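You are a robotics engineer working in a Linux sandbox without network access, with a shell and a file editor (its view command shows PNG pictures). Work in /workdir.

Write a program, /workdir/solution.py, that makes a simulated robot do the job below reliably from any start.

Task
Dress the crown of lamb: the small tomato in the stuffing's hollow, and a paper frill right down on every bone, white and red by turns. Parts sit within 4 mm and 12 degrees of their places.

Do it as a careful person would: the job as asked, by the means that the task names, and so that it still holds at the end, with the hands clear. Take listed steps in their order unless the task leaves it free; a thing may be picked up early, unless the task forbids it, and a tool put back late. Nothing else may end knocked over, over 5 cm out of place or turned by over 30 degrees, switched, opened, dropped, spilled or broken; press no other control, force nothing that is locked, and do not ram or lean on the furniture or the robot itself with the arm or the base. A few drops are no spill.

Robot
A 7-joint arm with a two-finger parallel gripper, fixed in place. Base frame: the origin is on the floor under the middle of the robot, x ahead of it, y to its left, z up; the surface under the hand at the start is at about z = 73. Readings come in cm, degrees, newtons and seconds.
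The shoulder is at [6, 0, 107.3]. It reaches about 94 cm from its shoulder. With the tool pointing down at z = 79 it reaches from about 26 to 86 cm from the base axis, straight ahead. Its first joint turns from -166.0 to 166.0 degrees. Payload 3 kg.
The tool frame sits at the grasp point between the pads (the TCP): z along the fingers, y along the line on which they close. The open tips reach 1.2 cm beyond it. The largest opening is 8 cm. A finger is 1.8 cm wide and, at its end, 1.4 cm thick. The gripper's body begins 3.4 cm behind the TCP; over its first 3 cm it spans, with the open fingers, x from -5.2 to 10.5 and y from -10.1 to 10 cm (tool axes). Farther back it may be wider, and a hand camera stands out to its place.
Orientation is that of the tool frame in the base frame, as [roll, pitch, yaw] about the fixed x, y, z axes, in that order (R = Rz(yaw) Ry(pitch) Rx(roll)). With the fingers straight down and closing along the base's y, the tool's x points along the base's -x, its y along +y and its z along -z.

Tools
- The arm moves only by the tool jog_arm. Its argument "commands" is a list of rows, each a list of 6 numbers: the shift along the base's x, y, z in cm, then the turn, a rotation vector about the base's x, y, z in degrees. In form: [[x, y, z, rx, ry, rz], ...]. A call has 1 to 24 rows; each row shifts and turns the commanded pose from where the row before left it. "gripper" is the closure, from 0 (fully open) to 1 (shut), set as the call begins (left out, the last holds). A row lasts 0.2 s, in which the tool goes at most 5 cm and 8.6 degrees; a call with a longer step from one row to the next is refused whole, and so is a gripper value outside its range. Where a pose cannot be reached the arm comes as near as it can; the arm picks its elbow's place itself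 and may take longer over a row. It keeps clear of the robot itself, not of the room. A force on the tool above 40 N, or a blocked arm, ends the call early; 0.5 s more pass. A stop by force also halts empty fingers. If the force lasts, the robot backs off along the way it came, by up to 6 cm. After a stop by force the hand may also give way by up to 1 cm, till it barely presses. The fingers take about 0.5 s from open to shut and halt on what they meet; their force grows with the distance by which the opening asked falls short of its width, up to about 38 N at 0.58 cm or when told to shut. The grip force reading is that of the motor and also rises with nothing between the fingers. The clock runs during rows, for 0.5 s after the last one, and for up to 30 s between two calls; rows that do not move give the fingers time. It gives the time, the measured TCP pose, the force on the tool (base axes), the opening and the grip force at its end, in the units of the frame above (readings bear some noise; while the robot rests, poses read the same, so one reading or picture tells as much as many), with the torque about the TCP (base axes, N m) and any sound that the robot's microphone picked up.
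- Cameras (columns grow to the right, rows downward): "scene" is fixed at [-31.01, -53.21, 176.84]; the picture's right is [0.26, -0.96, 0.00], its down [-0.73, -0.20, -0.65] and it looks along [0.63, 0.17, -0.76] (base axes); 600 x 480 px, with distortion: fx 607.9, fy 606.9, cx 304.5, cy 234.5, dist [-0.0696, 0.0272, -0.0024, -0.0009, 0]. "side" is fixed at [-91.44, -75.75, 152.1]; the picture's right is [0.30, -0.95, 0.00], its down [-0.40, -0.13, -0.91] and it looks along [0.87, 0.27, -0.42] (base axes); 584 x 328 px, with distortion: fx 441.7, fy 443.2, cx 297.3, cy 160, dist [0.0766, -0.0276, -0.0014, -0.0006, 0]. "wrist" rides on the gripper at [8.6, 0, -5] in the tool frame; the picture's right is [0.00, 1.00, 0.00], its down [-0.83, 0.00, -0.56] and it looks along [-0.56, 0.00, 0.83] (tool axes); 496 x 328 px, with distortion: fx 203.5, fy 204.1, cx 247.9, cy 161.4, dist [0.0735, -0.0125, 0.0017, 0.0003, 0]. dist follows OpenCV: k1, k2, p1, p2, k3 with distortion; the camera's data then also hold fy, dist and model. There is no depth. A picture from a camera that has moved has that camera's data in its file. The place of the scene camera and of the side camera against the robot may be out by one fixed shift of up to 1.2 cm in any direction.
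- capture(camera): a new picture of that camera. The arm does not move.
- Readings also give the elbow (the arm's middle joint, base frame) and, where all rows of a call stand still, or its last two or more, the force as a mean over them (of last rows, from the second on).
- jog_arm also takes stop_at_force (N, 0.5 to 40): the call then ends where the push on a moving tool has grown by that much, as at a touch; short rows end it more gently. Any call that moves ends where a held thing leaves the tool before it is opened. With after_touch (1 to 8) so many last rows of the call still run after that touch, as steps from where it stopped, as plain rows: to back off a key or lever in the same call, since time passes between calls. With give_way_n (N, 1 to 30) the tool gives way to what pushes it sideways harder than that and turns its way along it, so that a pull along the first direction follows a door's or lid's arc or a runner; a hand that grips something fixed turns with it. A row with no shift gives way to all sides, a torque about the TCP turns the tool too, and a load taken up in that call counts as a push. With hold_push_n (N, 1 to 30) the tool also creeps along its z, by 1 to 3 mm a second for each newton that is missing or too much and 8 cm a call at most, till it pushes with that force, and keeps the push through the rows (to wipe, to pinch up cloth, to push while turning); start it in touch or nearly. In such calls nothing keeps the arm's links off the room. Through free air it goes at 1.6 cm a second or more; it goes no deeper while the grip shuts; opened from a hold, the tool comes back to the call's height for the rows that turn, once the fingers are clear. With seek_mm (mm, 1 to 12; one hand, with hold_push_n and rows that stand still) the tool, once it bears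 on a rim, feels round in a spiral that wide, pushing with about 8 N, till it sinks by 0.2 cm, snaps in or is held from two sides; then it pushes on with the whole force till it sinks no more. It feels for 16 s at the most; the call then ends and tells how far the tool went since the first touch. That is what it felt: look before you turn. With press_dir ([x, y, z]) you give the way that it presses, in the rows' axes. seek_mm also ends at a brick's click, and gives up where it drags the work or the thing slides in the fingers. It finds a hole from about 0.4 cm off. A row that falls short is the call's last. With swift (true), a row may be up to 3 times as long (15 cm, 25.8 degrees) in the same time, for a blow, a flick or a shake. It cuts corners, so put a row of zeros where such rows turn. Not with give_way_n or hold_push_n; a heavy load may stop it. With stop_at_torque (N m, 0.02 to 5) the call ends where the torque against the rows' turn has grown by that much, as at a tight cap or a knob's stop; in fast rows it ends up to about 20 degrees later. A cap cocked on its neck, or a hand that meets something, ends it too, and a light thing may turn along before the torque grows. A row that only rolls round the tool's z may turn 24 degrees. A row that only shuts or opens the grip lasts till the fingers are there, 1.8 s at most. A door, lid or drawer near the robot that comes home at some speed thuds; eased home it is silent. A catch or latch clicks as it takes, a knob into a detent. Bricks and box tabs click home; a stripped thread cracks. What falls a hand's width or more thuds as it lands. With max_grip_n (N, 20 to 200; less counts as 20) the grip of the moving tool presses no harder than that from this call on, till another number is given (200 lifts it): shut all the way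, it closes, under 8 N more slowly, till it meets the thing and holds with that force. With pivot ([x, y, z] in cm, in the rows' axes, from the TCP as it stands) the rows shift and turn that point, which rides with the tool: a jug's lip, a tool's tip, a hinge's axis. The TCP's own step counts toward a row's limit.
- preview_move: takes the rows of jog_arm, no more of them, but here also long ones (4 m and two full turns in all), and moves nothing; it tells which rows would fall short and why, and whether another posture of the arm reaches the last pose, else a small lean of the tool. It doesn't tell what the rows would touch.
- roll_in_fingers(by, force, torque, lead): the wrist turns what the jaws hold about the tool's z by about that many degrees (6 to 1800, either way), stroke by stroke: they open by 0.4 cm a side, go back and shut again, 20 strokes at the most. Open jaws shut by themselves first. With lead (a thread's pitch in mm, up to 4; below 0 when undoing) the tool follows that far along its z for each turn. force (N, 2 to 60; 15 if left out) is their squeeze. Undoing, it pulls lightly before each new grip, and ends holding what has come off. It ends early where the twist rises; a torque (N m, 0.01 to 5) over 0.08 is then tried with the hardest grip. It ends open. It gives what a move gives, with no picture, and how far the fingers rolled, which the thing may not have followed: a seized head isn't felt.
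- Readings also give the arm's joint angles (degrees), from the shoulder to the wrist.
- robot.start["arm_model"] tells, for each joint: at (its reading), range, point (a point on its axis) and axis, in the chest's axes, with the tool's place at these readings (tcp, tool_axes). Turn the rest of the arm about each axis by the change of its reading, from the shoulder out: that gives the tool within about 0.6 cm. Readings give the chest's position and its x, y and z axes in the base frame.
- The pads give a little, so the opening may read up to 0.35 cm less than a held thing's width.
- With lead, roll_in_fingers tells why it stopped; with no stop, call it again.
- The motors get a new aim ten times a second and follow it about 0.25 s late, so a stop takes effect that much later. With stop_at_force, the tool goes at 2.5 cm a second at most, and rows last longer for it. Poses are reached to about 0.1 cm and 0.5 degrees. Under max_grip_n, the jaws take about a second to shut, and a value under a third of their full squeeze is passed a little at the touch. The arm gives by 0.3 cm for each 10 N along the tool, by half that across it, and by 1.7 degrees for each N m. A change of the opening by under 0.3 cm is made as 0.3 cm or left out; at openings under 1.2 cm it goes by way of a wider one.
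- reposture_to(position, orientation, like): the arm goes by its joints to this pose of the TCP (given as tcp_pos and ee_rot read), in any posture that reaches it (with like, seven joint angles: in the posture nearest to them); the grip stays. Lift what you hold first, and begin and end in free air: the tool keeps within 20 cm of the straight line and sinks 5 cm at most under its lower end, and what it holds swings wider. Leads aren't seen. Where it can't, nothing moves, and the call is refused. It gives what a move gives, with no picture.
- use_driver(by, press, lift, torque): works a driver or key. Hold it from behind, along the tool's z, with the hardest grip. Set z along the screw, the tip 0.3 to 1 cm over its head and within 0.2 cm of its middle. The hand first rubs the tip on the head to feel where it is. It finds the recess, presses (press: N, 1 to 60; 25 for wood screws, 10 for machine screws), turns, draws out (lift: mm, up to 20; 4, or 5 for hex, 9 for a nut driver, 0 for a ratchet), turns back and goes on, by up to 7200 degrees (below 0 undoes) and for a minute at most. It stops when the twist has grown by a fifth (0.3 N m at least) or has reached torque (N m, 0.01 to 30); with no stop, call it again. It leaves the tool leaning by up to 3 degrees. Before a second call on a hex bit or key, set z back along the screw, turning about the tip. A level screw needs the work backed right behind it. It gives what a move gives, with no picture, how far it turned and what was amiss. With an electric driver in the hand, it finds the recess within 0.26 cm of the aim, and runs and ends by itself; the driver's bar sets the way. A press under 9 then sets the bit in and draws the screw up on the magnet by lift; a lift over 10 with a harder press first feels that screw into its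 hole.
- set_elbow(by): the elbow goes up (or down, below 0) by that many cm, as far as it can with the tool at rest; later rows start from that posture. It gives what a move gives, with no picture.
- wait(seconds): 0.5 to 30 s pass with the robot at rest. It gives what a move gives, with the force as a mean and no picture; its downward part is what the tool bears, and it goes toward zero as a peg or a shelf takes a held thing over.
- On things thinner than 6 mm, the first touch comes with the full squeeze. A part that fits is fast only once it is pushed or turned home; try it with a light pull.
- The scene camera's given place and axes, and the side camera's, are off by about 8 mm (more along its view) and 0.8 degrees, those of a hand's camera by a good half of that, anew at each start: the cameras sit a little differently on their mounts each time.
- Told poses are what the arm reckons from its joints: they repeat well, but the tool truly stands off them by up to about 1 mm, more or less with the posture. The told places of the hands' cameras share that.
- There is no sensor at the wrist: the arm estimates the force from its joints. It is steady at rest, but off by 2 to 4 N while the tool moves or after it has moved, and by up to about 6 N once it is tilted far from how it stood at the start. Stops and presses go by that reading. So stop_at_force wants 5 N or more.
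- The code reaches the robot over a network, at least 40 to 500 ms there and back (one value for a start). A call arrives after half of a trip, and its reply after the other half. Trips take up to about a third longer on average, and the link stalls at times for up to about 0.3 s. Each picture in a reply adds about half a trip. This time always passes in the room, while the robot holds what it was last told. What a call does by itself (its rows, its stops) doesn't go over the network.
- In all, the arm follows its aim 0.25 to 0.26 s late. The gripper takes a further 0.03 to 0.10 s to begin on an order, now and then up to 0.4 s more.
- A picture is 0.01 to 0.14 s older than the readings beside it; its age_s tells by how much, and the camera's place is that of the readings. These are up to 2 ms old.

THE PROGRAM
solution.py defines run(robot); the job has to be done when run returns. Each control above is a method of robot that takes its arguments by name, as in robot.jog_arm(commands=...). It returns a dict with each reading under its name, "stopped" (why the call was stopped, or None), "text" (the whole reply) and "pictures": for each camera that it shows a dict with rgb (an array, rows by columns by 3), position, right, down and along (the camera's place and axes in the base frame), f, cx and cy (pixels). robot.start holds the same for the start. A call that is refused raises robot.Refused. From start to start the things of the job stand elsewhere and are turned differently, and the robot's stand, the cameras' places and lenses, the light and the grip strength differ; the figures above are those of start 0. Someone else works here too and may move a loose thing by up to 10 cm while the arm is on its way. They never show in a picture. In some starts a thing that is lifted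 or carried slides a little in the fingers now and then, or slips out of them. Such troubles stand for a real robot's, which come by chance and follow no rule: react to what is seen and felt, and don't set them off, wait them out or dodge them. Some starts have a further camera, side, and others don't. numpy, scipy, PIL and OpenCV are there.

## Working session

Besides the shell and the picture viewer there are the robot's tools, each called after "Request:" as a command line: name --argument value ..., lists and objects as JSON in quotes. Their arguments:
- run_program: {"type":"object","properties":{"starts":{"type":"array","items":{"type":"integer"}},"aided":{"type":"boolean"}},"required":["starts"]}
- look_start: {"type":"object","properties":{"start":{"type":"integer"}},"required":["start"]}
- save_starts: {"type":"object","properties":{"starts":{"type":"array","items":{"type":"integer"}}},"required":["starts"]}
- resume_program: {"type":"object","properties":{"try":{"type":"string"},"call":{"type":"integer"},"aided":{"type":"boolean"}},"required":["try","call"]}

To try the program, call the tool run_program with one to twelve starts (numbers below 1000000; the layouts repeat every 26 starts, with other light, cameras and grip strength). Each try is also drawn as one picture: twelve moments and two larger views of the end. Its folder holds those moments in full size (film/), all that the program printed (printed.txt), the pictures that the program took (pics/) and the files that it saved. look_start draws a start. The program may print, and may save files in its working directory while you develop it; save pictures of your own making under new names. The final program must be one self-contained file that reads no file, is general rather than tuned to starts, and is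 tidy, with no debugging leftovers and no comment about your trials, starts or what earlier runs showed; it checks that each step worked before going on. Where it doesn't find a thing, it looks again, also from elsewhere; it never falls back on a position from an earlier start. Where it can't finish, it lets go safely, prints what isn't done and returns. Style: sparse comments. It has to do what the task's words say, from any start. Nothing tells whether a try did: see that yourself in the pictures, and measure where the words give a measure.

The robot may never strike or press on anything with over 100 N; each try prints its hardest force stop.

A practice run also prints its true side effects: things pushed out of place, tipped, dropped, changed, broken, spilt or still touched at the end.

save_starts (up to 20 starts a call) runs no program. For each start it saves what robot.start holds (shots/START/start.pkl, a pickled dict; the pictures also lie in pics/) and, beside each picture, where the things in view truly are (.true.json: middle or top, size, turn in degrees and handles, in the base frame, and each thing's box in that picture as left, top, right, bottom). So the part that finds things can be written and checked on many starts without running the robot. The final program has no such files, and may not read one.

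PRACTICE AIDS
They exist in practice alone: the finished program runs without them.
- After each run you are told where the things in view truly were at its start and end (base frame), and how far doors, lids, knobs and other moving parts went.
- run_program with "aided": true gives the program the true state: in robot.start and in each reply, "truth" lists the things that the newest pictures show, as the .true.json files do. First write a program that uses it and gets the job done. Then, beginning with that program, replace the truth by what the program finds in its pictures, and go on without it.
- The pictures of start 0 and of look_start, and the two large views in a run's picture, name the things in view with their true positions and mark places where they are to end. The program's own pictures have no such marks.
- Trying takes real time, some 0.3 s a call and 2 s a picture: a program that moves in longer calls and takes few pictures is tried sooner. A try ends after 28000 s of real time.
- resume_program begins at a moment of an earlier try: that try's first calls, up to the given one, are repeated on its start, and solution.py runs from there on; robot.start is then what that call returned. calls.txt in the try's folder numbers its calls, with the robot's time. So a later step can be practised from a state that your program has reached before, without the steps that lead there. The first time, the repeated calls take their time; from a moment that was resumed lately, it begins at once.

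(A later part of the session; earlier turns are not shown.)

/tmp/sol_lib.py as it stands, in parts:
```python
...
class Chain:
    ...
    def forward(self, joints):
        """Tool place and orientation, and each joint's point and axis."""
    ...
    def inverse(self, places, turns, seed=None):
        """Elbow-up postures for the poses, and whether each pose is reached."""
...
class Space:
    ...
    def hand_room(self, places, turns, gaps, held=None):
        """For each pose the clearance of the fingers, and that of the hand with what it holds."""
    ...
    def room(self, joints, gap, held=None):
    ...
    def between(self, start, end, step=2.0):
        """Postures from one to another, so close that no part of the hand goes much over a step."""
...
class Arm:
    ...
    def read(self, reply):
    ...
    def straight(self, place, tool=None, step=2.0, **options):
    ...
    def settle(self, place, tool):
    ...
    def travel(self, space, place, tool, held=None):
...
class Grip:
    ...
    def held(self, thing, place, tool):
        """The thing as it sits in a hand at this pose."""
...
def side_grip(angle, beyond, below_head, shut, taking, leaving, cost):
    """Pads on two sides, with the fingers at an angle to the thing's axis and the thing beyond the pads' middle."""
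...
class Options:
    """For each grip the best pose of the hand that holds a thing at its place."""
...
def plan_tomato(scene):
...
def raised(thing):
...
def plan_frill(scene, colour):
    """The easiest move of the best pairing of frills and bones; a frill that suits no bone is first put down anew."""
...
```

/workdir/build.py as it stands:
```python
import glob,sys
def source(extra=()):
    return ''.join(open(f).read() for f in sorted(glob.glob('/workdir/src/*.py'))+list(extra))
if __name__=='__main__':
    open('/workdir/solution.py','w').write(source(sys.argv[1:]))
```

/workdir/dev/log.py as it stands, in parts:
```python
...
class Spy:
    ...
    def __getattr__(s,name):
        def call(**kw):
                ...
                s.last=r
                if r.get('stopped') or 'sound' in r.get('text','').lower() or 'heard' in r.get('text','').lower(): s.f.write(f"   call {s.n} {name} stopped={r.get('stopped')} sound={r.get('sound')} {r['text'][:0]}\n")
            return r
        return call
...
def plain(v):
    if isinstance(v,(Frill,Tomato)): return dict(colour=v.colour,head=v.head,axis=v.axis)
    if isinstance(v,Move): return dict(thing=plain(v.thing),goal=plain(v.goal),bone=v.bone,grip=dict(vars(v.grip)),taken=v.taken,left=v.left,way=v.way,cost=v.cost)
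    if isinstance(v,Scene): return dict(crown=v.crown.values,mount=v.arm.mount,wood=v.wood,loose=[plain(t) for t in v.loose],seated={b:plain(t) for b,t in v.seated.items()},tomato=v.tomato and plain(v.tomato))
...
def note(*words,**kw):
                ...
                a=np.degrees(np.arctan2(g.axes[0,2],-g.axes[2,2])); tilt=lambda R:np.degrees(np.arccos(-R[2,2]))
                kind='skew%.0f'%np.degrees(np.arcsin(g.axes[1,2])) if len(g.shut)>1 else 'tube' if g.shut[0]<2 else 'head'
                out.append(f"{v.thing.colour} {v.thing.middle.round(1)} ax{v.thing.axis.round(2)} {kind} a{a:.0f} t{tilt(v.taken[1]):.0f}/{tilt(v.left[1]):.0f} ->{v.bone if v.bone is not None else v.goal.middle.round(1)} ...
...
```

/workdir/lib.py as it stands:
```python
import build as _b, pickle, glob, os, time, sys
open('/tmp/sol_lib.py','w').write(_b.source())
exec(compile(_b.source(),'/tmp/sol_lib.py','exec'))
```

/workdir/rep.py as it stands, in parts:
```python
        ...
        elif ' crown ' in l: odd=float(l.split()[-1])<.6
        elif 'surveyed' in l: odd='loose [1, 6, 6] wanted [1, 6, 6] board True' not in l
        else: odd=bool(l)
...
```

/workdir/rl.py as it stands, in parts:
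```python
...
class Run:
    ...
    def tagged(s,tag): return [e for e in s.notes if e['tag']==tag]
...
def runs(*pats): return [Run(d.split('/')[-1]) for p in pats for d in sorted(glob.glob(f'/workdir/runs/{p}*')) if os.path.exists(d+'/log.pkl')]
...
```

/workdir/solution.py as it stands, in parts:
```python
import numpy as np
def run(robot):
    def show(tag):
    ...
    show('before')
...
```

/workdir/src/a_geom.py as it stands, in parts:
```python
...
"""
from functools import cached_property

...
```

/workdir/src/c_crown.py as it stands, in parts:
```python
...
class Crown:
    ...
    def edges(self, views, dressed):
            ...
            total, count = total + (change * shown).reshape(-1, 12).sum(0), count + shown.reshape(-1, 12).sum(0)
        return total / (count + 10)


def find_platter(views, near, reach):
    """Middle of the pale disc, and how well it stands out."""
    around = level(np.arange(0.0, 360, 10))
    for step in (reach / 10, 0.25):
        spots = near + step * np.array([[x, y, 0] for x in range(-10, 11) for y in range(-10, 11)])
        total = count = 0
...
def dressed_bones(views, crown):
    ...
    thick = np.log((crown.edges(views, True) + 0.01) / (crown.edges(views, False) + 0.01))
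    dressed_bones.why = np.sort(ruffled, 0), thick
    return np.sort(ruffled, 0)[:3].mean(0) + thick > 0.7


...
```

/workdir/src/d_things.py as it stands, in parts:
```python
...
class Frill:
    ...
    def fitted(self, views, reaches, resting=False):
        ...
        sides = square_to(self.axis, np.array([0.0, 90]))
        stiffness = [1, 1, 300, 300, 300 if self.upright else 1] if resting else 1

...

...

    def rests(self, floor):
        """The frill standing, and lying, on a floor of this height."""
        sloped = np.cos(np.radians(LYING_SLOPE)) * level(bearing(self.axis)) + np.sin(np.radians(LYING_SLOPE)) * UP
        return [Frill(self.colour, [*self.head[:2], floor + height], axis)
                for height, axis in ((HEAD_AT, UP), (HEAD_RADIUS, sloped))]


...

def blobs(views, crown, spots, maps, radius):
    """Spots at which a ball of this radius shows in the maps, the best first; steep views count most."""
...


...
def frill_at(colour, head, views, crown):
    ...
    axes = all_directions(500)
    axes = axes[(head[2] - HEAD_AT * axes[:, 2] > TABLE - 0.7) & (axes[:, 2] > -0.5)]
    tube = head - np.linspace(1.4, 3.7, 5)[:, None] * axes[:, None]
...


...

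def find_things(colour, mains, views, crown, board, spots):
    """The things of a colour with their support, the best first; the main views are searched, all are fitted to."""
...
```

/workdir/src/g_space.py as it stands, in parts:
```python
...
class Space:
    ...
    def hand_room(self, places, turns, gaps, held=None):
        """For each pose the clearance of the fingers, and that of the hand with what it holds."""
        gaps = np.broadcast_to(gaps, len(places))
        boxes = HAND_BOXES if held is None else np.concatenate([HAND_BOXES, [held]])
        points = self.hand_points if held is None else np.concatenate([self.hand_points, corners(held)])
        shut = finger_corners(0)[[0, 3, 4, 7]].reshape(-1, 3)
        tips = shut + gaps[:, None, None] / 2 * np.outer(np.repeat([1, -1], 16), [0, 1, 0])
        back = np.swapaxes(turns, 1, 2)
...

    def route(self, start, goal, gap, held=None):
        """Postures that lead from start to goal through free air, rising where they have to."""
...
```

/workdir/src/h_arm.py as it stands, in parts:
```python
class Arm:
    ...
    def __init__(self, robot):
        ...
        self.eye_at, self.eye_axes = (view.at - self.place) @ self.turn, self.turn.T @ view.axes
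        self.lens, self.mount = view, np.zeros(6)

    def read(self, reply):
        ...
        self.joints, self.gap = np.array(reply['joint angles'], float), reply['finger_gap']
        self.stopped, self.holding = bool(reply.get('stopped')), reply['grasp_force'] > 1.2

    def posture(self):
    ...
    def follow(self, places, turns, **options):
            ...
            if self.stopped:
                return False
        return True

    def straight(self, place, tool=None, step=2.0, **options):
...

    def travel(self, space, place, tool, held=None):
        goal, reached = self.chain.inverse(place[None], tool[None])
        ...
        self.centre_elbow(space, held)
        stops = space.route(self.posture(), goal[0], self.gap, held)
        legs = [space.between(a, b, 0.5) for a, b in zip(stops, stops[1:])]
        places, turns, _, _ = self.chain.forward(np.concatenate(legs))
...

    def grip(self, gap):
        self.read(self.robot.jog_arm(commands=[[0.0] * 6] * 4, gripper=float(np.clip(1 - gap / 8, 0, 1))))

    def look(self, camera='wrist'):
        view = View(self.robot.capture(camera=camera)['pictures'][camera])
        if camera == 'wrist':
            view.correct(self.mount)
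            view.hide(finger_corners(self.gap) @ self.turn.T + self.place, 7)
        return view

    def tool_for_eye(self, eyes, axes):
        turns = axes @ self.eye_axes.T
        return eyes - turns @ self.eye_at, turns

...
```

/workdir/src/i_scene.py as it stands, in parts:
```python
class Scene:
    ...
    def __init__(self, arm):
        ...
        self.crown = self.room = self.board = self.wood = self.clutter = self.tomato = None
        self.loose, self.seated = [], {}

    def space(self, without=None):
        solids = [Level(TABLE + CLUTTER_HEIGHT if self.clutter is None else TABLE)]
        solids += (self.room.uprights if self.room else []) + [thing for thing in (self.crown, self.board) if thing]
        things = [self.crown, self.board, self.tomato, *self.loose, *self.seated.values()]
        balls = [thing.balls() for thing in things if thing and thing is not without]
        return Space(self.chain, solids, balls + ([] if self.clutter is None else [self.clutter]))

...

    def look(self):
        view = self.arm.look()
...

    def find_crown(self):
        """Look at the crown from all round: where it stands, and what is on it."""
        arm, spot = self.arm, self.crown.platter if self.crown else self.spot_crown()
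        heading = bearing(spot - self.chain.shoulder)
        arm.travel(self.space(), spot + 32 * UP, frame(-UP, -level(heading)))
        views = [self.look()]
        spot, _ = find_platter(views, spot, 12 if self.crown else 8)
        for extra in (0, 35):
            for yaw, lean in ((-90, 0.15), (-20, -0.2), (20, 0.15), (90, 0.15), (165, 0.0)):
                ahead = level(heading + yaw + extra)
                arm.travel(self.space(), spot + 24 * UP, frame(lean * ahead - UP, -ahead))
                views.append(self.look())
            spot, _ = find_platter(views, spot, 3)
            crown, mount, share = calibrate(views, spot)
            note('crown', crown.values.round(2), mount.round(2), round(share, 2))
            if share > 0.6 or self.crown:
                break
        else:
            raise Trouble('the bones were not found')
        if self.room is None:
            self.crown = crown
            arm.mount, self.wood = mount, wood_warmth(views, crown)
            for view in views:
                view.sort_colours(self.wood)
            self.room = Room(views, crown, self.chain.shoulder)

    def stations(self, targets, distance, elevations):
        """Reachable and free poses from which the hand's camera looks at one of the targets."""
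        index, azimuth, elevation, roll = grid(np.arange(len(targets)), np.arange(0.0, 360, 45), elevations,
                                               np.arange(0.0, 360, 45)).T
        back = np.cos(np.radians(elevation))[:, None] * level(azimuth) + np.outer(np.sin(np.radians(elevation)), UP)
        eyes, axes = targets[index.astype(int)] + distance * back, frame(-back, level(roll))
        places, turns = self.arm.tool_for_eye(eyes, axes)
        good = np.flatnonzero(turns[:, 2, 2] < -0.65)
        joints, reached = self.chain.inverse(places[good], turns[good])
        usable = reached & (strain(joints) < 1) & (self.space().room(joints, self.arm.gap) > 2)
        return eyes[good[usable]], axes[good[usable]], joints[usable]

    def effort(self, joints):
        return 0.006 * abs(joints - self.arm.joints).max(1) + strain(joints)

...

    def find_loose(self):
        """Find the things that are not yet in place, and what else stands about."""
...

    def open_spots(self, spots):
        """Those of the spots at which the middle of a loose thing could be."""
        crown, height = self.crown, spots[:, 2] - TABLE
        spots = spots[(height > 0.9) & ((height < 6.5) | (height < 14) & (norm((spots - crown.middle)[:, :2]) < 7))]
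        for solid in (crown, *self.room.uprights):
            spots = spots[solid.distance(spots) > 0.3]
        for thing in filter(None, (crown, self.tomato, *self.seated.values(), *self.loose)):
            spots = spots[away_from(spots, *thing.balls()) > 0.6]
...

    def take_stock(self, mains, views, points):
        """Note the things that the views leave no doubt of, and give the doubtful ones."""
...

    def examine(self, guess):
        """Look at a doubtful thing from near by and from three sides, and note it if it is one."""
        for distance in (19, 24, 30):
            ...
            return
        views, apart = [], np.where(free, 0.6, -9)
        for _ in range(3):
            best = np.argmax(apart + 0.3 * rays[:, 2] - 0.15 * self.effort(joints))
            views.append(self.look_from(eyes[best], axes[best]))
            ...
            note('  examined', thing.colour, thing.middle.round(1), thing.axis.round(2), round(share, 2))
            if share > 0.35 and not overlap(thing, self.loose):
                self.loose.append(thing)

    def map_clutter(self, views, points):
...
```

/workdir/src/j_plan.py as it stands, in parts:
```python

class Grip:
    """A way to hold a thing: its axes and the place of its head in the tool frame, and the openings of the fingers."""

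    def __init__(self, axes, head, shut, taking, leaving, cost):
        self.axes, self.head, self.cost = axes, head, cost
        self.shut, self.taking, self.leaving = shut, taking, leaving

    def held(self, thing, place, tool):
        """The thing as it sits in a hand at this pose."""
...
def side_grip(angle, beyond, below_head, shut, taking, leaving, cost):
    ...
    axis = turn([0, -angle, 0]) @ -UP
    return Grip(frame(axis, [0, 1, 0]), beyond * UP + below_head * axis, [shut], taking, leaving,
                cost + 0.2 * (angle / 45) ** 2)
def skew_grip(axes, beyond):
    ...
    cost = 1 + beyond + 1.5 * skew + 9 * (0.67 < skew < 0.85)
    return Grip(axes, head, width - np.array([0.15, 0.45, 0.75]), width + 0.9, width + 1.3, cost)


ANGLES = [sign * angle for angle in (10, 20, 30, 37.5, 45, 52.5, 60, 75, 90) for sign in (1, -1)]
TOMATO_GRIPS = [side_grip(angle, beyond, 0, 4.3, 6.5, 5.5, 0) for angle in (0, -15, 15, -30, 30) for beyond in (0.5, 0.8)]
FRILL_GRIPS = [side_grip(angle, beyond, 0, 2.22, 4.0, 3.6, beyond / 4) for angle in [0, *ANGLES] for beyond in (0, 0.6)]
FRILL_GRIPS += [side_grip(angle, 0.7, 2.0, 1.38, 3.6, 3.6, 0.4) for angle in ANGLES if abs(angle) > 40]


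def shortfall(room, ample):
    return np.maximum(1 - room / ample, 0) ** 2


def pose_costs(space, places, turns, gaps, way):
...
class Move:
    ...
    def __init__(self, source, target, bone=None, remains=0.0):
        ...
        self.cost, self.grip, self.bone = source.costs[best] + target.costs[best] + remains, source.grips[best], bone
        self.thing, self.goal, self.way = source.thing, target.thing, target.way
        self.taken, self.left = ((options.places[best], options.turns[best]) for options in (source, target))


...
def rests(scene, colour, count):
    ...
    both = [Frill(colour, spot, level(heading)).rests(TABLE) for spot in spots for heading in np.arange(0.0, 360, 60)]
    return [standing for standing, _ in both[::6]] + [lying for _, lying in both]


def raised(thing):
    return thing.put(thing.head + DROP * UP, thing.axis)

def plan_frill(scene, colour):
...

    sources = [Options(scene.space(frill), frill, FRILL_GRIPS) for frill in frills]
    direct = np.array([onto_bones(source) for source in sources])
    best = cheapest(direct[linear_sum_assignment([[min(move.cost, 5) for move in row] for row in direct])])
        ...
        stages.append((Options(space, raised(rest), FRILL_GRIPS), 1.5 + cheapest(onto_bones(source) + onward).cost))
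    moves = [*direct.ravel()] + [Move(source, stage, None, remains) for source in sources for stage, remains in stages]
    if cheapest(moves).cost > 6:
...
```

```bash
cd /workdir && cat > ed.py <<'E'
A,B,C,D,R,F,G,H,I,J,K=['/workdir/src/'+n+'.py' for n in('a_geom','b_view','c_crown','d_things','e_room','f_chain','g_space','h_arm','i_scene','j_plan','k_job')]
def sub(p,a,b,n=1):
    s=open(p).read(); assert s.count(a)>=1,(p,a); assert n==0 or s.count(a)==n,(p,a,s.count(a)); open(p,'w').write(s.replace(a,b))
def span(p,a,b,new):
    s=open(p).read(); assert s.count(a)==1,(a,s.count(a)); i=s.index(a); j=s.index(b,i+1) if b else len(s); open(p,'w').write(s[:i]+new+s[j:])
E
python - <<'E'
from ed import *
sub(A,'from functools import','from contextlib import contextmanager\nfrom functools import')
sub(C,"""    dressed_bones.why = np.sort(ruffled, 0), thick
    return np.sort(ruffled, 0)[:3].mean(0) + thick > 0.7""","""    return np.sort(ruffled, 0)[:3].mean(0) + thick > 0.3""")
sub(C,"""        return total / (count + 10)
""","""        return total / (count + 10)

    def stands_out(self, view, dressed):
        \"\"\"How much better the view suits the crown where it is thought to be than half a centimetre off.\"\"\"
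        shifts = [[0.5, 0, 0], [-0.5, 0, 0], [0, 0.5, 0], [0, -0.5, 0], [0, 0, 3.5], [0, 0, -3.5]]
        others = [Crown(self.values + [*shift, 0, 0]).edges([view], dressed).sum() for shift in shifts]
        return self.edges([view], dressed).sum() / (max(others) + 1e-6)
""")
sub(D,"stiffness = [1, 1, 300, 300, 300 if self.upright else 1] if resting else 1","stiffness = [1, 1, 300, 300, 300 if abs(self.axis[2]) > 0.999 else 1] if resting else 1")
sub(D,'"""The frill standing, and lying, on a floor of this height."""','"""The frill standing, lying and upside down on a floor of this height."""')
sub(D,"for height, axis in ((HEAD_AT, UP), (HEAD_RADIUS, sloped))]","for height, axis in ((HEAD_AT, UP), (HEAD_RADIUS, sloped), (FRILL_LENGTH - HEAD_AT, -UP))]")
sub(D,"(axes[:, 2] > -0.5)]","((axes[:, 2] > -0.5) | (head[2] < TABLE + 2.8))]")
sub(D,"""def blobs(""",'''def absent(thing, view, crown):
    """Whether the view shows the place of the thing's head, and shows something else there."""
    points = thing.inside()[:10]
    uv = view.project(points)
    uv = uv[view.shows(uv) & ~crown.hides(view.at, points)]
    if len(uv) < 4:
        return False
    if thing.colour == 'white':
        return sample(view.rough, uv).mean() < 0.5 or sample(view.colour('red'), uv).mean() > 0
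    return sample(view.colour(thing.colour), uv).mean() < 0.2


def blobs(''')
sub(G,'''        gaps = np.broadcast_to(gaps, len(places))
''','''        gaps = np.broadcast_to(gaps, len(places))
        if len(places) > 400:
            halves = zip(*(np.array_split(part, 2) for part in (places, turns, gaps)))
            return np.concatenate([self.hand_room(*half, held) for half in halves], 1)
''')
span(G,"    def route(",None,'''    def routes(self, ends, centre):
        """Ways from one posture to another: the direct one, some that rise, and some that go round a centre."""
        places, turns, _, _ = self.chain.forward(ends)
        inward = unit((self.chain.shoulder - places) * [1, 1, 0])
        yield ends
        for pull, height in grid([0, 8, 18], TABLE + np.array([12, 17, 22, 27, 33, 40])):
            rise = np.outer(np.maximum(height - places[:, 2], 2), UP)
            above, reached = self.chain.inverse(places + rise + pull * inward, turns, ends)
            if reached.all():
                yield [ends[0], *above, ends[1]]
        if centre is None:
            return
        line, (first, last) = np.linspace(*ends, 7), bearing(places - centre)
        sweep = wrap(last - first)
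        for sweep, least, rise in grid([sweep, sweep - np.copysign(360, sweep)], [15, 11.5], [0, 4]):
            radii = np.maximum(np.linspace(*norm((places - centre)[:, :2]), 7), least)
            arc = centre + radii[:, None] * level(np.linspace(first, first + sweep, 7))
            arc[:, 2] = places[:, 2].max() + rise
            joints, reached = self.chain.inverse(arc, self.chain.forward(line)[1], line)
            if reached.all():
                yield [ends[0], *joints, ends[1]]

    def route(self, start, goal, gap, held=None, centre=None):
        """Postures that lead from start to goal through free air and, if it can be done, not over the centre."""
        ends, free = np.array([start, goal]), []
        places, end_room = self.chain.forward(ends)[0], self.room(ends, gap, held)
        for stops in self.routes(ends, centre):
            path = np.concatenate([self.between(a, b) for a, b in zip(stops, stops[1:])])
            passed = self.chain.forward(path)[0]
            apart = np.inf if centre is None else norm((passed - centre)[:, :2])
            crosses = np.min(apart) < min(9.8, np.take(apart, [0, -1], mode='wrap').min() - 0.4)
            wanted = np.minimum((end_room - 0.25 + 0.12 * norm(passed[:, None] - places)).min(1), 2.0)
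            if not (crosses and free) and (self.room(path, gap, held) >= wanted).all():
                if not crosses:
                    return stops
                free.append(stops)
        if not free:
            raise Trouble('no free way leads there')
        return free[0]
''')
sub(H,"        self.stopped, self.holding = bool(reply.get('stopped')), reply['grasp_force'] > 1.2\n","        self.stopped, self.force = bool(reply.get('stopped')), reply['grasp_force']\n        self.holding = self.force > 0.7\n")
sub(H,"def travel(self, space, place, tool, held=None):","def travel(self, space, place, tool, held=None, avoid=None):")
sub(H,"self.gap, held)\n        legs","self.gap, held, avoid)\n        legs")
span(H,"    def grip(","    def look(",'''    def grip(self, gap):
        self.read(self.robot.jog_arm(commands=[[0.0] * 6], gripper=float(np.clip(1 - gap / 8, 0, 1))))

    def squeeze(self, gaps, force):
        """Close to one opening after the other till the grip has this force; small changes go by way of a wider one."""
        for gap in gaps:
            if self.gap < gap + 0.35:
                self.grip(gap + 0.75)
            self.grip(gap)
            if self.force >= force:
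                return

''')
sub(H,"        self.lens, self.mount = view, np.zeros(6)","        self.mount = np.zeros(6)")

span(I,"    def find_crown(","    def stations(",'''    def find_crown(self):
        """Look at the crown from all round: where it stands, and what is on it."""
        arm, known = self.arm, self.crown
        spot = known.platter if known else self.spot_crown()
        heading = bearing(spot - self.chain.shoulder)
        arm.travel(self.space(), spot + 32 * UP, frame(-UP, -level(heading)))
        views = [self.look()]
        spot, _ = find_platter(views, spot, 12 if known else 8)
        for extra in (0, 35):
            for yaw, lean in ((-90, 0.15), (-20, -0.2), (20, 0.15), (90, 0.15), (165, 0.0)):
                ahead = level(heading + yaw + extra)
                arm.travel(self.space(), spot + 24 * UP, frame(lean * ahead - UP, -ahead))
                views.append(self.look())
            spot, _ = find_platter(views, spot, 3)
            crown, mount, share = fit_crown(views, spot, arm.mount, 100 if known else 1.5)
            note('crown', crown.values.round(2), mount.round(2), round(share, 2))
            if share > 0.55:
                break
        if share < 0.45:
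            raise Trouble('the bones were not found')
        if not known or cdist(crown.tips, known.tips).min(1).max() > 0.2:
            self.crown = crown
        if not known:
            arm.mount, self.wood = mount, wood_warmth(views, crown)
            for view in views:
                view.sort_colours(self.wood)
            self.room = Room(views, crown, self.chain.shoulder)
        self.read_crown(views)
        return views

    def read_crown(self, views):
        """Note the frills on the bones and the tomato in the hollow; what sits askew counts as loose."""
        crown, self.seated, self.tomato = self.crown, {}, None
        self.loose = [thing for thing in self.loose if thing.middle[2] < TABLE + 8]
        for bone in np.flatnonzero(dressed_bones(views, crown)):
            redness = np.median([filled(crown.frill(bone, 'red'), view) for view in views])
            frill = crown.frill(bone, 'red' if redness > 0 else 'white')
            seen, share = measured(frill, views, crown, None)
            note(' ok seat', bone, frill.colour, red=redness, share=share, up=(seen.head - frill.head) @ frill.axis, off=norm(seen.head - frill.head))
            if share > 0.4 and (seen.head - frill.head) @ frill.axis > 0.4:
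                self.loose.append(frill.put(seen.head, frill.axis))
            else:
                self.seated[bone] = frill
        tomato, share = measured(Tomato(crown.hollow), views, crown, None)
        note(' ok tomato', share=share, off=tomato.middle - crown.hollow)
        if share > 0.45 and norm((tomato.middle - crown.hollow)[:2]) < (0.38 if self.seated else self.play):
            self.tomato = tomato
        elif share > 0.45:
            self.loose.append(tomato)
            self.play = min(self.play + 0.06, 0.38)

''')
sub(I,"        self.loose, self.seated = [], {}\n","        self.loose, self.seated, self.play = [], {}, 0.2\n")
span(I,"    def find_loose(","    def open_spots(",'''    def find_loose(self, crown_views):
        """Find the things that are not yet in place, and what else stands about."""
        mains, others, points, examined = [], [], np.zeros((0, 3)), []
        self.arm.grip(8)
        for view in self.tour():
            beside = self.look_beside(view)
            mains, others = mains + [view], others + beside
            points = np.concatenate([points, raised_points(view, beside)])
            if len(mains) == 8:
                self.loose = [thing for thing in self.loose if thing.middle[2] > TABLE + 8]
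            elif len(mains) not in (12, 16):
                continue
            self.board = find_board(mains, self.crown)
            guesses = self.take_stock(mains, mains + others, self.table_candidates(points))
            guesses += self.take_stock(crown_views, crown_views, self.crown_candidates())
            self.map_clutter(mains + others, points)
            for guess, _ in sorted(guesses, key=lambda pair: -pair[1]):
                fresh = len(examined) < len(mains) and all(norm(guess.head - head) > 2 for head in examined)
                if fresh and self.missing(guess.colour) and not overlap(guess, self.known()):
                    examined.append(guess.head)
                    self.examine(guess)
            self.map_clutter(mains + others, points)
            if len(mains) == 16 or not any(map(self.missing, COLOURS)):
                return

    def table_candidates(self, points):
        return snapped((snapped(points, 1.0)[:, None] + grid(*[np.arange(-1, 1.1, 0.5)] * 3)).reshape(-1, 3), 0.5)

    def crown_candidates(self):
        span = np.arange(-13, 13.1, 0.5)
        return self.crown.middle + grid(span, span, np.concatenate([np.arange(1.5, 5, 0.5), np.arange(9.5, 16, 0.5)]))

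''')
sub(I,"((height < 6.5) | (height < 14) & (norm((spots - crown.middle)[:, :2]) < 7))]","((height < 6.5) | (height < 16) & (norm((spots - crown.middle)[:, :2]) < 9))]")
sub(I,"for thing in filter(None, (crown, self.tomato, *self.seated.values(), *self.loose)):","for thing in (crown, *self.known()):")
sub(I,"""    def space(self, without=None):""","""    def known(self):
        return [thing for thing in (self.tomato, *self.seated.values(), *self.loose) if thing]

    def space(self, without=None):""")
sub(I,"""        things = [self.crown, self.board, self.tomato, *self.loose, *self.seated.values()]
        balls = [thing.balls() for thing in things if thing and thing is not without]
""","""        balls = [thing.balls() for thing in (self.crown, self.board, *self.known()) if thing and thing is not without]
""")
span(I,"    def take_stock(","    def examine(",'''    def take_stock(self, mains, views, spots):
        """Note the things that the views leave no doubt of, and give the doubtful ones with their support."""
        guesses = []
        for colour in filter(self.missing, COLOURS):
            for thing, share in find_things(colour, mains, views, self.crown, self.board, self.open_spots(spots)):
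                if thing.sure and self.missing(colour) and not overlap(thing, self.known()):
                    self.loose.append(thing)
                else:
                    guesses.append((thing, share))
                share > 0.4 and not thing.sure and note('  guess', colour, thing.middle.round(1), thing.axis.round(2), share=share)
        return guesses

''')
sub(I,"""        else:
            return
        views, apart""","""        else:
            return False
        views, apart""")
sub(I,"""            if share > 0.35 and not overlap(thing, self.loose):
                self.loose.append(thing)
""","""            if share > 0.35 and not overlap(thing, self.known()):
                self.loose.append(thing)
                return True
        return False
""")
sub(I,"and note it if it is one.","and note it if it is one.")

span(J,"class Grip:","    def held(",'''class Grip:
    """A way to hold a thing: its axes and the place of its head in the tool frame, and the openings of the fingers."""

    def __init__(self, axes, head, shut, taking, leaving, cost):
        self.axes, self.head, self.cost = axes, head, cost
        self.shut, self.taking, self.leaving = shut, taking, leaving

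''')
sub(J,"beyond * UP + below_head * axis, [shut], taking","beyond * UP + below_head * axis, shut, taking")
span(J,"ANGLES = ","def shortfall",'''ANGLES = [sign * angle for angle in (10, 20, 30, 37.5, 45, 52.5, 60, 75, 90) for sign in (1, -1)]
TOMATO_GRIPS = [side_grip(angle, beyond, 0, (4.33, 4.27, 4.21, 4.15), 6.5, 5.5, 0)
                for angle in (0, -15, 15, -30, 30) for beyond in (0.5, 0.8)]
FRILL_GRIPS = [side_grip(angle, beyond, 0, (2.22, 2.12), 4.0, 3.6, beyond / 4)
               for angle in [0, *ANGLES] for beyond in (0, 0.6)]
FRILL_GRIPS += [side_grip(angle, 0.7, 2.0, (1.38, 1.3), 3.6, 3.6, 0.4) for angle in ANGLES if abs(angle) > 40]
FRILL_GRIPS += [side_grip(angle, 0.5, 2.7, (1.38, 1.3), 3.6, 3.6, -1.5) for angle in (-150, 150, -165, 165)]


''')
sub(J,"width - np.array([0.15, 0.45, 0.75]), width + 0.9","width - np.array([0.25, 0.55, 0.85]), width + 0.9")
sub(J,"""        self.thing, self.goal, self.way = source.thing, target.thing, target.way
        self.taken, self.left = ((options.places[best], options.turns[best]) for options in (source, target))
""","""        self.thing, self.goal = source.thing, target.thing
        self.taken, self.left = ((end.places[best], end.turns[best], end.way) for end in (source, target))
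""")
sub(J,"return [standing for standing, _ in both[::6]] + [lying for _, lying in both]","return [standing for standing, _, _ in both[::6]] + [lying for _, lying, _ in both]")
sub(J,"""    sources = [Options(scene.space(frill), frill, FRILL_GRIPS) for frill in frills]
""","""    sources = [Options(scene.space(frill), frill, FRILL_GRIPS, frill.axis if frill.axis[2] > 0.9 else UP) for frill in frills]
""")
sub(J,"""    moves = [*direct.ravel()]""","""    if any(frill.axis[2] < -0.7 for frill in frills):
        tipped = [(stage.thing.put(stage.thing.head, stage.thing.axis - 0.8 * UP), remains)
                  for stage, remains in stages if not stage.thing.upright]
        stages += [(Options(space, frill, FRILL_GRIPS), remains + 0.5) for frill, remains in tipped]
    moves = [*direct.ravel()]""")
E
cat > src/k_job.py <<'E'


class Job:
    """The moves of the job, each checked before the next."""

    def __init__(self, robot):
        self.arm = Arm(robot)
        self.scene = Scene(self.arm)
        self.move, self.moves_left = None, 40

    @contextmanager
    def visiting(self, place, tool, way):
        """Bring the hand to the way in to a pose, and draw it back out afterwards, whatever happens."""
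        arm, scene = self.arm, self.scene
        load = (self.move.grip.box(self.move.thing), scene.crown.middle) if arm.holding else ()
        arm.travel(scene.space(), place + LIFT * way, tool, *load)
        try:
            yield
        finally:
            out = arm.place + (LIFT - (arm.place - place) @ way) * way
            if not arm.straight(out, tool, step=1.0):
                arm.straight(out, tool, step=1.0)

    def take(self, move):
        arm, scene, thing = self.arm, self.scene, move.thing
        place, tool, way = move.taken
        arm.grip(move.grip.taking)
        self.move = move
        with self.visiting(place, tool, way):
            view = scene.look()
            seen, share = thing.fitted([view], (0.7, 0.5, 0.35, 0.25), resting=True)
            shift = (seen.head - thing.head) * (share > 0.4)
            note('hover', thing=thing, seen=seen, share=share, fill=filled(seen, view))
            if absent(thing, view, scene.crown) or norm(shift) > 0.9:
                raise Trouble('a thing is no longer where it was')
            if norm(shift) > 0.3:
                place = place + shift
                arm.straight(place + LIFT * way, tool)
            if not arm.straight(place, tool, step=0.5, stop_at_force=8):
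                raise Trouble('the hand met something on its way down')
            arm.settle(place, tool)
            arm.squeeze(move.grip.shut, 2 if thing.colour == 'tomato' else 4)
            if not arm.holding:
                arm.grip(move.grip.taking)
                raise Trouble('the fingers closed on nothing')
            scene.loose.remove(thing)
            scene.look()
            note('gripped', move=move)
        self.check_hold()

    def check_hold(self):
        if not self.arm.holding:
            raise Trouble('a thing slipped out of the fingers')

    def check_crown(self, view):
        crown = self.scene.crown
        clear = crown.stands_out(view, [bone in self.scene.seated for bone in range(12)])
        note(' ok stands', clear=clear)
        if clear < 0.5:
            raise Trouble('the crown is no longer where it was')

    def put_on_bone(self, move):
        arm, scene = self.arm, self.scene
        place, tool, way = move.left
        with self.visiting(place, tool, way):
            arm.straight(place + (SEAT_DEPTH + 1.0) * way, tool, step=1.0)
            arm.settle(place + (SEAT_DEPTH + 1.0) * way, tool)
            self.check_hold()
            view = scene.look()
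            note('arrived', move=move)
            self.check_crown(view)
            if not arm.straight(place + (SEAT_DEPTH - 0.8) * way, tool, step=0.25, stop_at_force=7):
                raise Trouble('a frill missed its bone')
            scene.look()
            note('entered', move=move)
            arm.straight(place, tool, step=0.25, stop_at_force=7)
            self.check_hold()
            if (arm.place - place) @ way > 0.6:
                raise Trouble('a frill did not go down')
            arm.grip(move.grip.leaving)
        view = scene.look()
        note('left', move=move)
        if absent(move.goal, view, scene.crown):
            raise Trouble('a frill did not stay on its bone')
        scene.seated[move.bone] = move.goal

    def put_down(self, grip, place, tool, way):
        arm = self.arm
        with self.visiting(place, tool, way):
            self.check_hold()
            self.scene.look()
            note('arrived', move=self.move)
            if arm.straight(place, tool, step=0.4, stop_at_force=7):
                arm.settle(place, tool)
            arm.grip(grip.leaving)

    def carry(self, move):
        scene = self.scene
        note('move', move=move)
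        self.moves_left -= 1
        self.take(move)
        if move.bone is not None:
            return self.put_on_bone(move)
        self.put_down(move.grip, *move.left)
        if move.thing.colour == 'tomato':
            scene.tomato = move.goal
            scene.find_crown()
        elif not scene.examine(move.goal):
            raise Trouble('a frill is not where it was put')

    def free_hand(self):
        """Put down on bare table whatever the hand still holds."""
        if self.arm.holding:
            grip, space = self.move.grip, self.scene.space()
            choices = [Options(space, raised(rest, 0.4), [grip]) for rest in rests(self.scene, self.move.thing.colour, 5)]
            best = min(choices, key=lambda choice: choice.costs[0] + 0.5 * (not choice.thing.upright), default=None)
            if best is None or not np.isfinite(best.costs[0]):
                raise Trouble('there is no place to put a thing down')
            self.put_down(grip, best.places[0], best.turns[0], UP)

    def next_move(self, colours):
        scene = self.scene
        for colour in colours:
            if self.moves_left > 0 and scene.wanted(colour) > 0 and scene.lying(colour):
                move = plan_tomato(scene) if colour == 'tomato' else plan_frill(scene, colour)
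                if np.isfinite(move.cost):
                    return move
        return None

    def attempt(self, tomato_first):
        """Take stock and do all that can be done; True if the crown was found fully dressed."""
        scene = self.scene
        self.free_hand()
        views = scene.find_crown()
        if not scene.undone():
            return True
        scene.find_loose(views)
        note('surveyed', scene=scene)
        while move := self.next_move(COLOURS[:1] if tomato_first and scene.wanted('tomato') else COLOURS):
            self.carry(move)
        return False

    def work(self):
        idle, best = 0, 0
        while idle < 5:
            try:
                if self.attempt(tomato_first=idle < 3):
                    return
            except (Trouble, self.arm.robot.Refused) as trouble:
                print(f'Looking again: {trouble}.')
                note('TROUBLE', trouble)
            placed = len(self.scene.seated) + bool(self.scene.tomato)
            idle, best = (0, placed) if placed > best else (idle + 1, best)

    def withdraw(self):
        arm = self.arm
        try:
            self.free_hand()
            arm.travel(self.scene.space(), np.append(arm.place[:2], max(arm.place[2], TABLE + 30)), arm.turn)
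        except (Trouble, arm.robot.Refused) as trouble:
            print(f'While withdrawing: {trouble}.')


def run(robot):
    job = Job(robot)
    job.work()
    job.withdraw()
    undone = job.scene.undone()
    print('Not done: ' + '; '.join(undone) + '.' if undone else 'The crown is dressed.')
E
python - <<'E'
from ed import *
sub(J,'''def raised(thing):
    return thing.put(thing.head + DROP * UP, thing.axis)''','''def raised(thing, height=DROP):
    return thing.put(thing.head + height * UP, thing.axis)''')
sub(I,'''    def look(self):''','''    def undone(self):
        parts = ['the tomato is not in the hollow'] * self.wanted('tomato')
        parts += [f'{12 - len(self.seated)} of the bones have no frill right down'] * (len(self.seated) < 12)
        turns = {(bone + (frill.colour == 'red')) % 2 for bone, frill in self.seated.items()}
        return parts + ['the colours do not go by turns'] * (len(turns) > 1)

    def look(self):''')
sub('dev/log.py',"way=v.way,","")
sub('dev/log.py',"if len(g.shut)>1 else 'tube'","if len(g.shut)==3 else 'tube'")
sub('dev/log.py',"""s.f.write(f"   call {s.n} {name} stopped={r.get('stopped')} sound={r.get('sound')} {r['text'][:0]}\\n")""","""s.f.write(f"   call {s.n} {name} {str(r.get('stopped'))[:48]} at {r['tcp_pos']} {[l for l in r['text'].splitlines() if 'sound' in l.lower() or 'heard' in l.lower()]}\\n")""")
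sub('dev/log.py',"if r.get('stopped') or 'sound'","if r.get('stopped') and not ('row 9' in r['stopped'] and 'force' in r['stopped']) or 'sound'")
E
cat > t_so.py <<'E'
from rl import *
X=[];Y=[]
for r in runs('016','017_start[35678]'):
    seated=[]
    for e in r.tagged('arrived'):
        v=r.view(e['pic']); d=[b in seated for b in range(12)]; b=e['move']['bone']
        if b is None and e['move']['thing']['colour']!='tomato': continue
        rng=np.random.default_rng(e['pic']); s=rng.uniform(1,8)*level(rng.uniform(0,360))[:2]
        X.append((b is None,r.crown.stands_out(v,d),Crown(r.crown.values+[*s,rng.uniform(-15,15),*s]).stands_out(v,d),Crown(r.crown.values+[.25,.25,0,0,0]).stands_out(v,d))); seated.append(b)
    class Fk: start=None
    sc=Scene.__new__(Scene); sc.crown=r.crown; sc.loose=[]; sc.play=.2
    e=r.tagged('crown')[-1]; V=[r.view(n) for n in [n for n in r.pics if n<=e['pic']][-6:]]
    import lib; lib.__dict__['note']=lambda *a,**k: Y.append((a[2]=='red',k['red'],k['share'],k['up'],k['off'])) if 'seat' in a[0] else None
    sc.read_crown(V); print(len(sc.seated),sc.undone(),end=' ')
X=np.array(X,float); Y=np.array(Y,float); print()
for w in(0,1): print(np.percentile(X[X[:,0]==w,1:],[0,5,50,95,100],axis=0).T.round(2))
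for w in(0,1): print(np.percentile(Y[Y[:,0]==w,1:],[0,5,50,95,100],axis=0).T.round(2))
E
python t_so.py
```

```text
12 [] 12 [] 12 [] 12 [] 12 [] 12 [] 12 [] 
[[1.06 1.14 1.35 1.7  1.87]
 [0.56 0.71 0.9  1.05 1.18]
 [0.46 0.56 0.86 1.21 1.28]]
[[1.5  1.51 1.7  2.11 2.14]
 [0.77 0.79 0.87 0.99 1.01]
 [0.66 0.67 0.9  0.97 0.99]]
[[-1.   -1.   -1.   -1.   -1.  ]
 [ 0.24  0.26  0.34  0.49  0.53]
 [ 0.01  0.04  0.13  0.21  0.22]
 [ 0.12  0.13  0.2   0.26  0.28]]
[[ 0.86  0.91  0.98  1.    1.  ]
 [ 0.47  0.51  0.66  0.74  0.76]
 [-0.02 -0.01  0.03  0.07  0.14]
 [ 0.03  0.07  0.12  0.2   0.22]]
```

```bash
cd /workdir && python - <<'E'
from ed import *
sub(K,"""        if clear < 0.5:
""","""        if clear < self.least_clear:
            self.least_clear = clear - 0.03
""")
sub(K,"self.move, self.moves_left = None, 40","self.move, self.moves_left, self.least_clear = None, 40, 1.02")
E
python build.py dev/log.py && python -c "import solution" && python -m pyflakes solution.py 2>/dev/null | head
```

```text
(no output)
```

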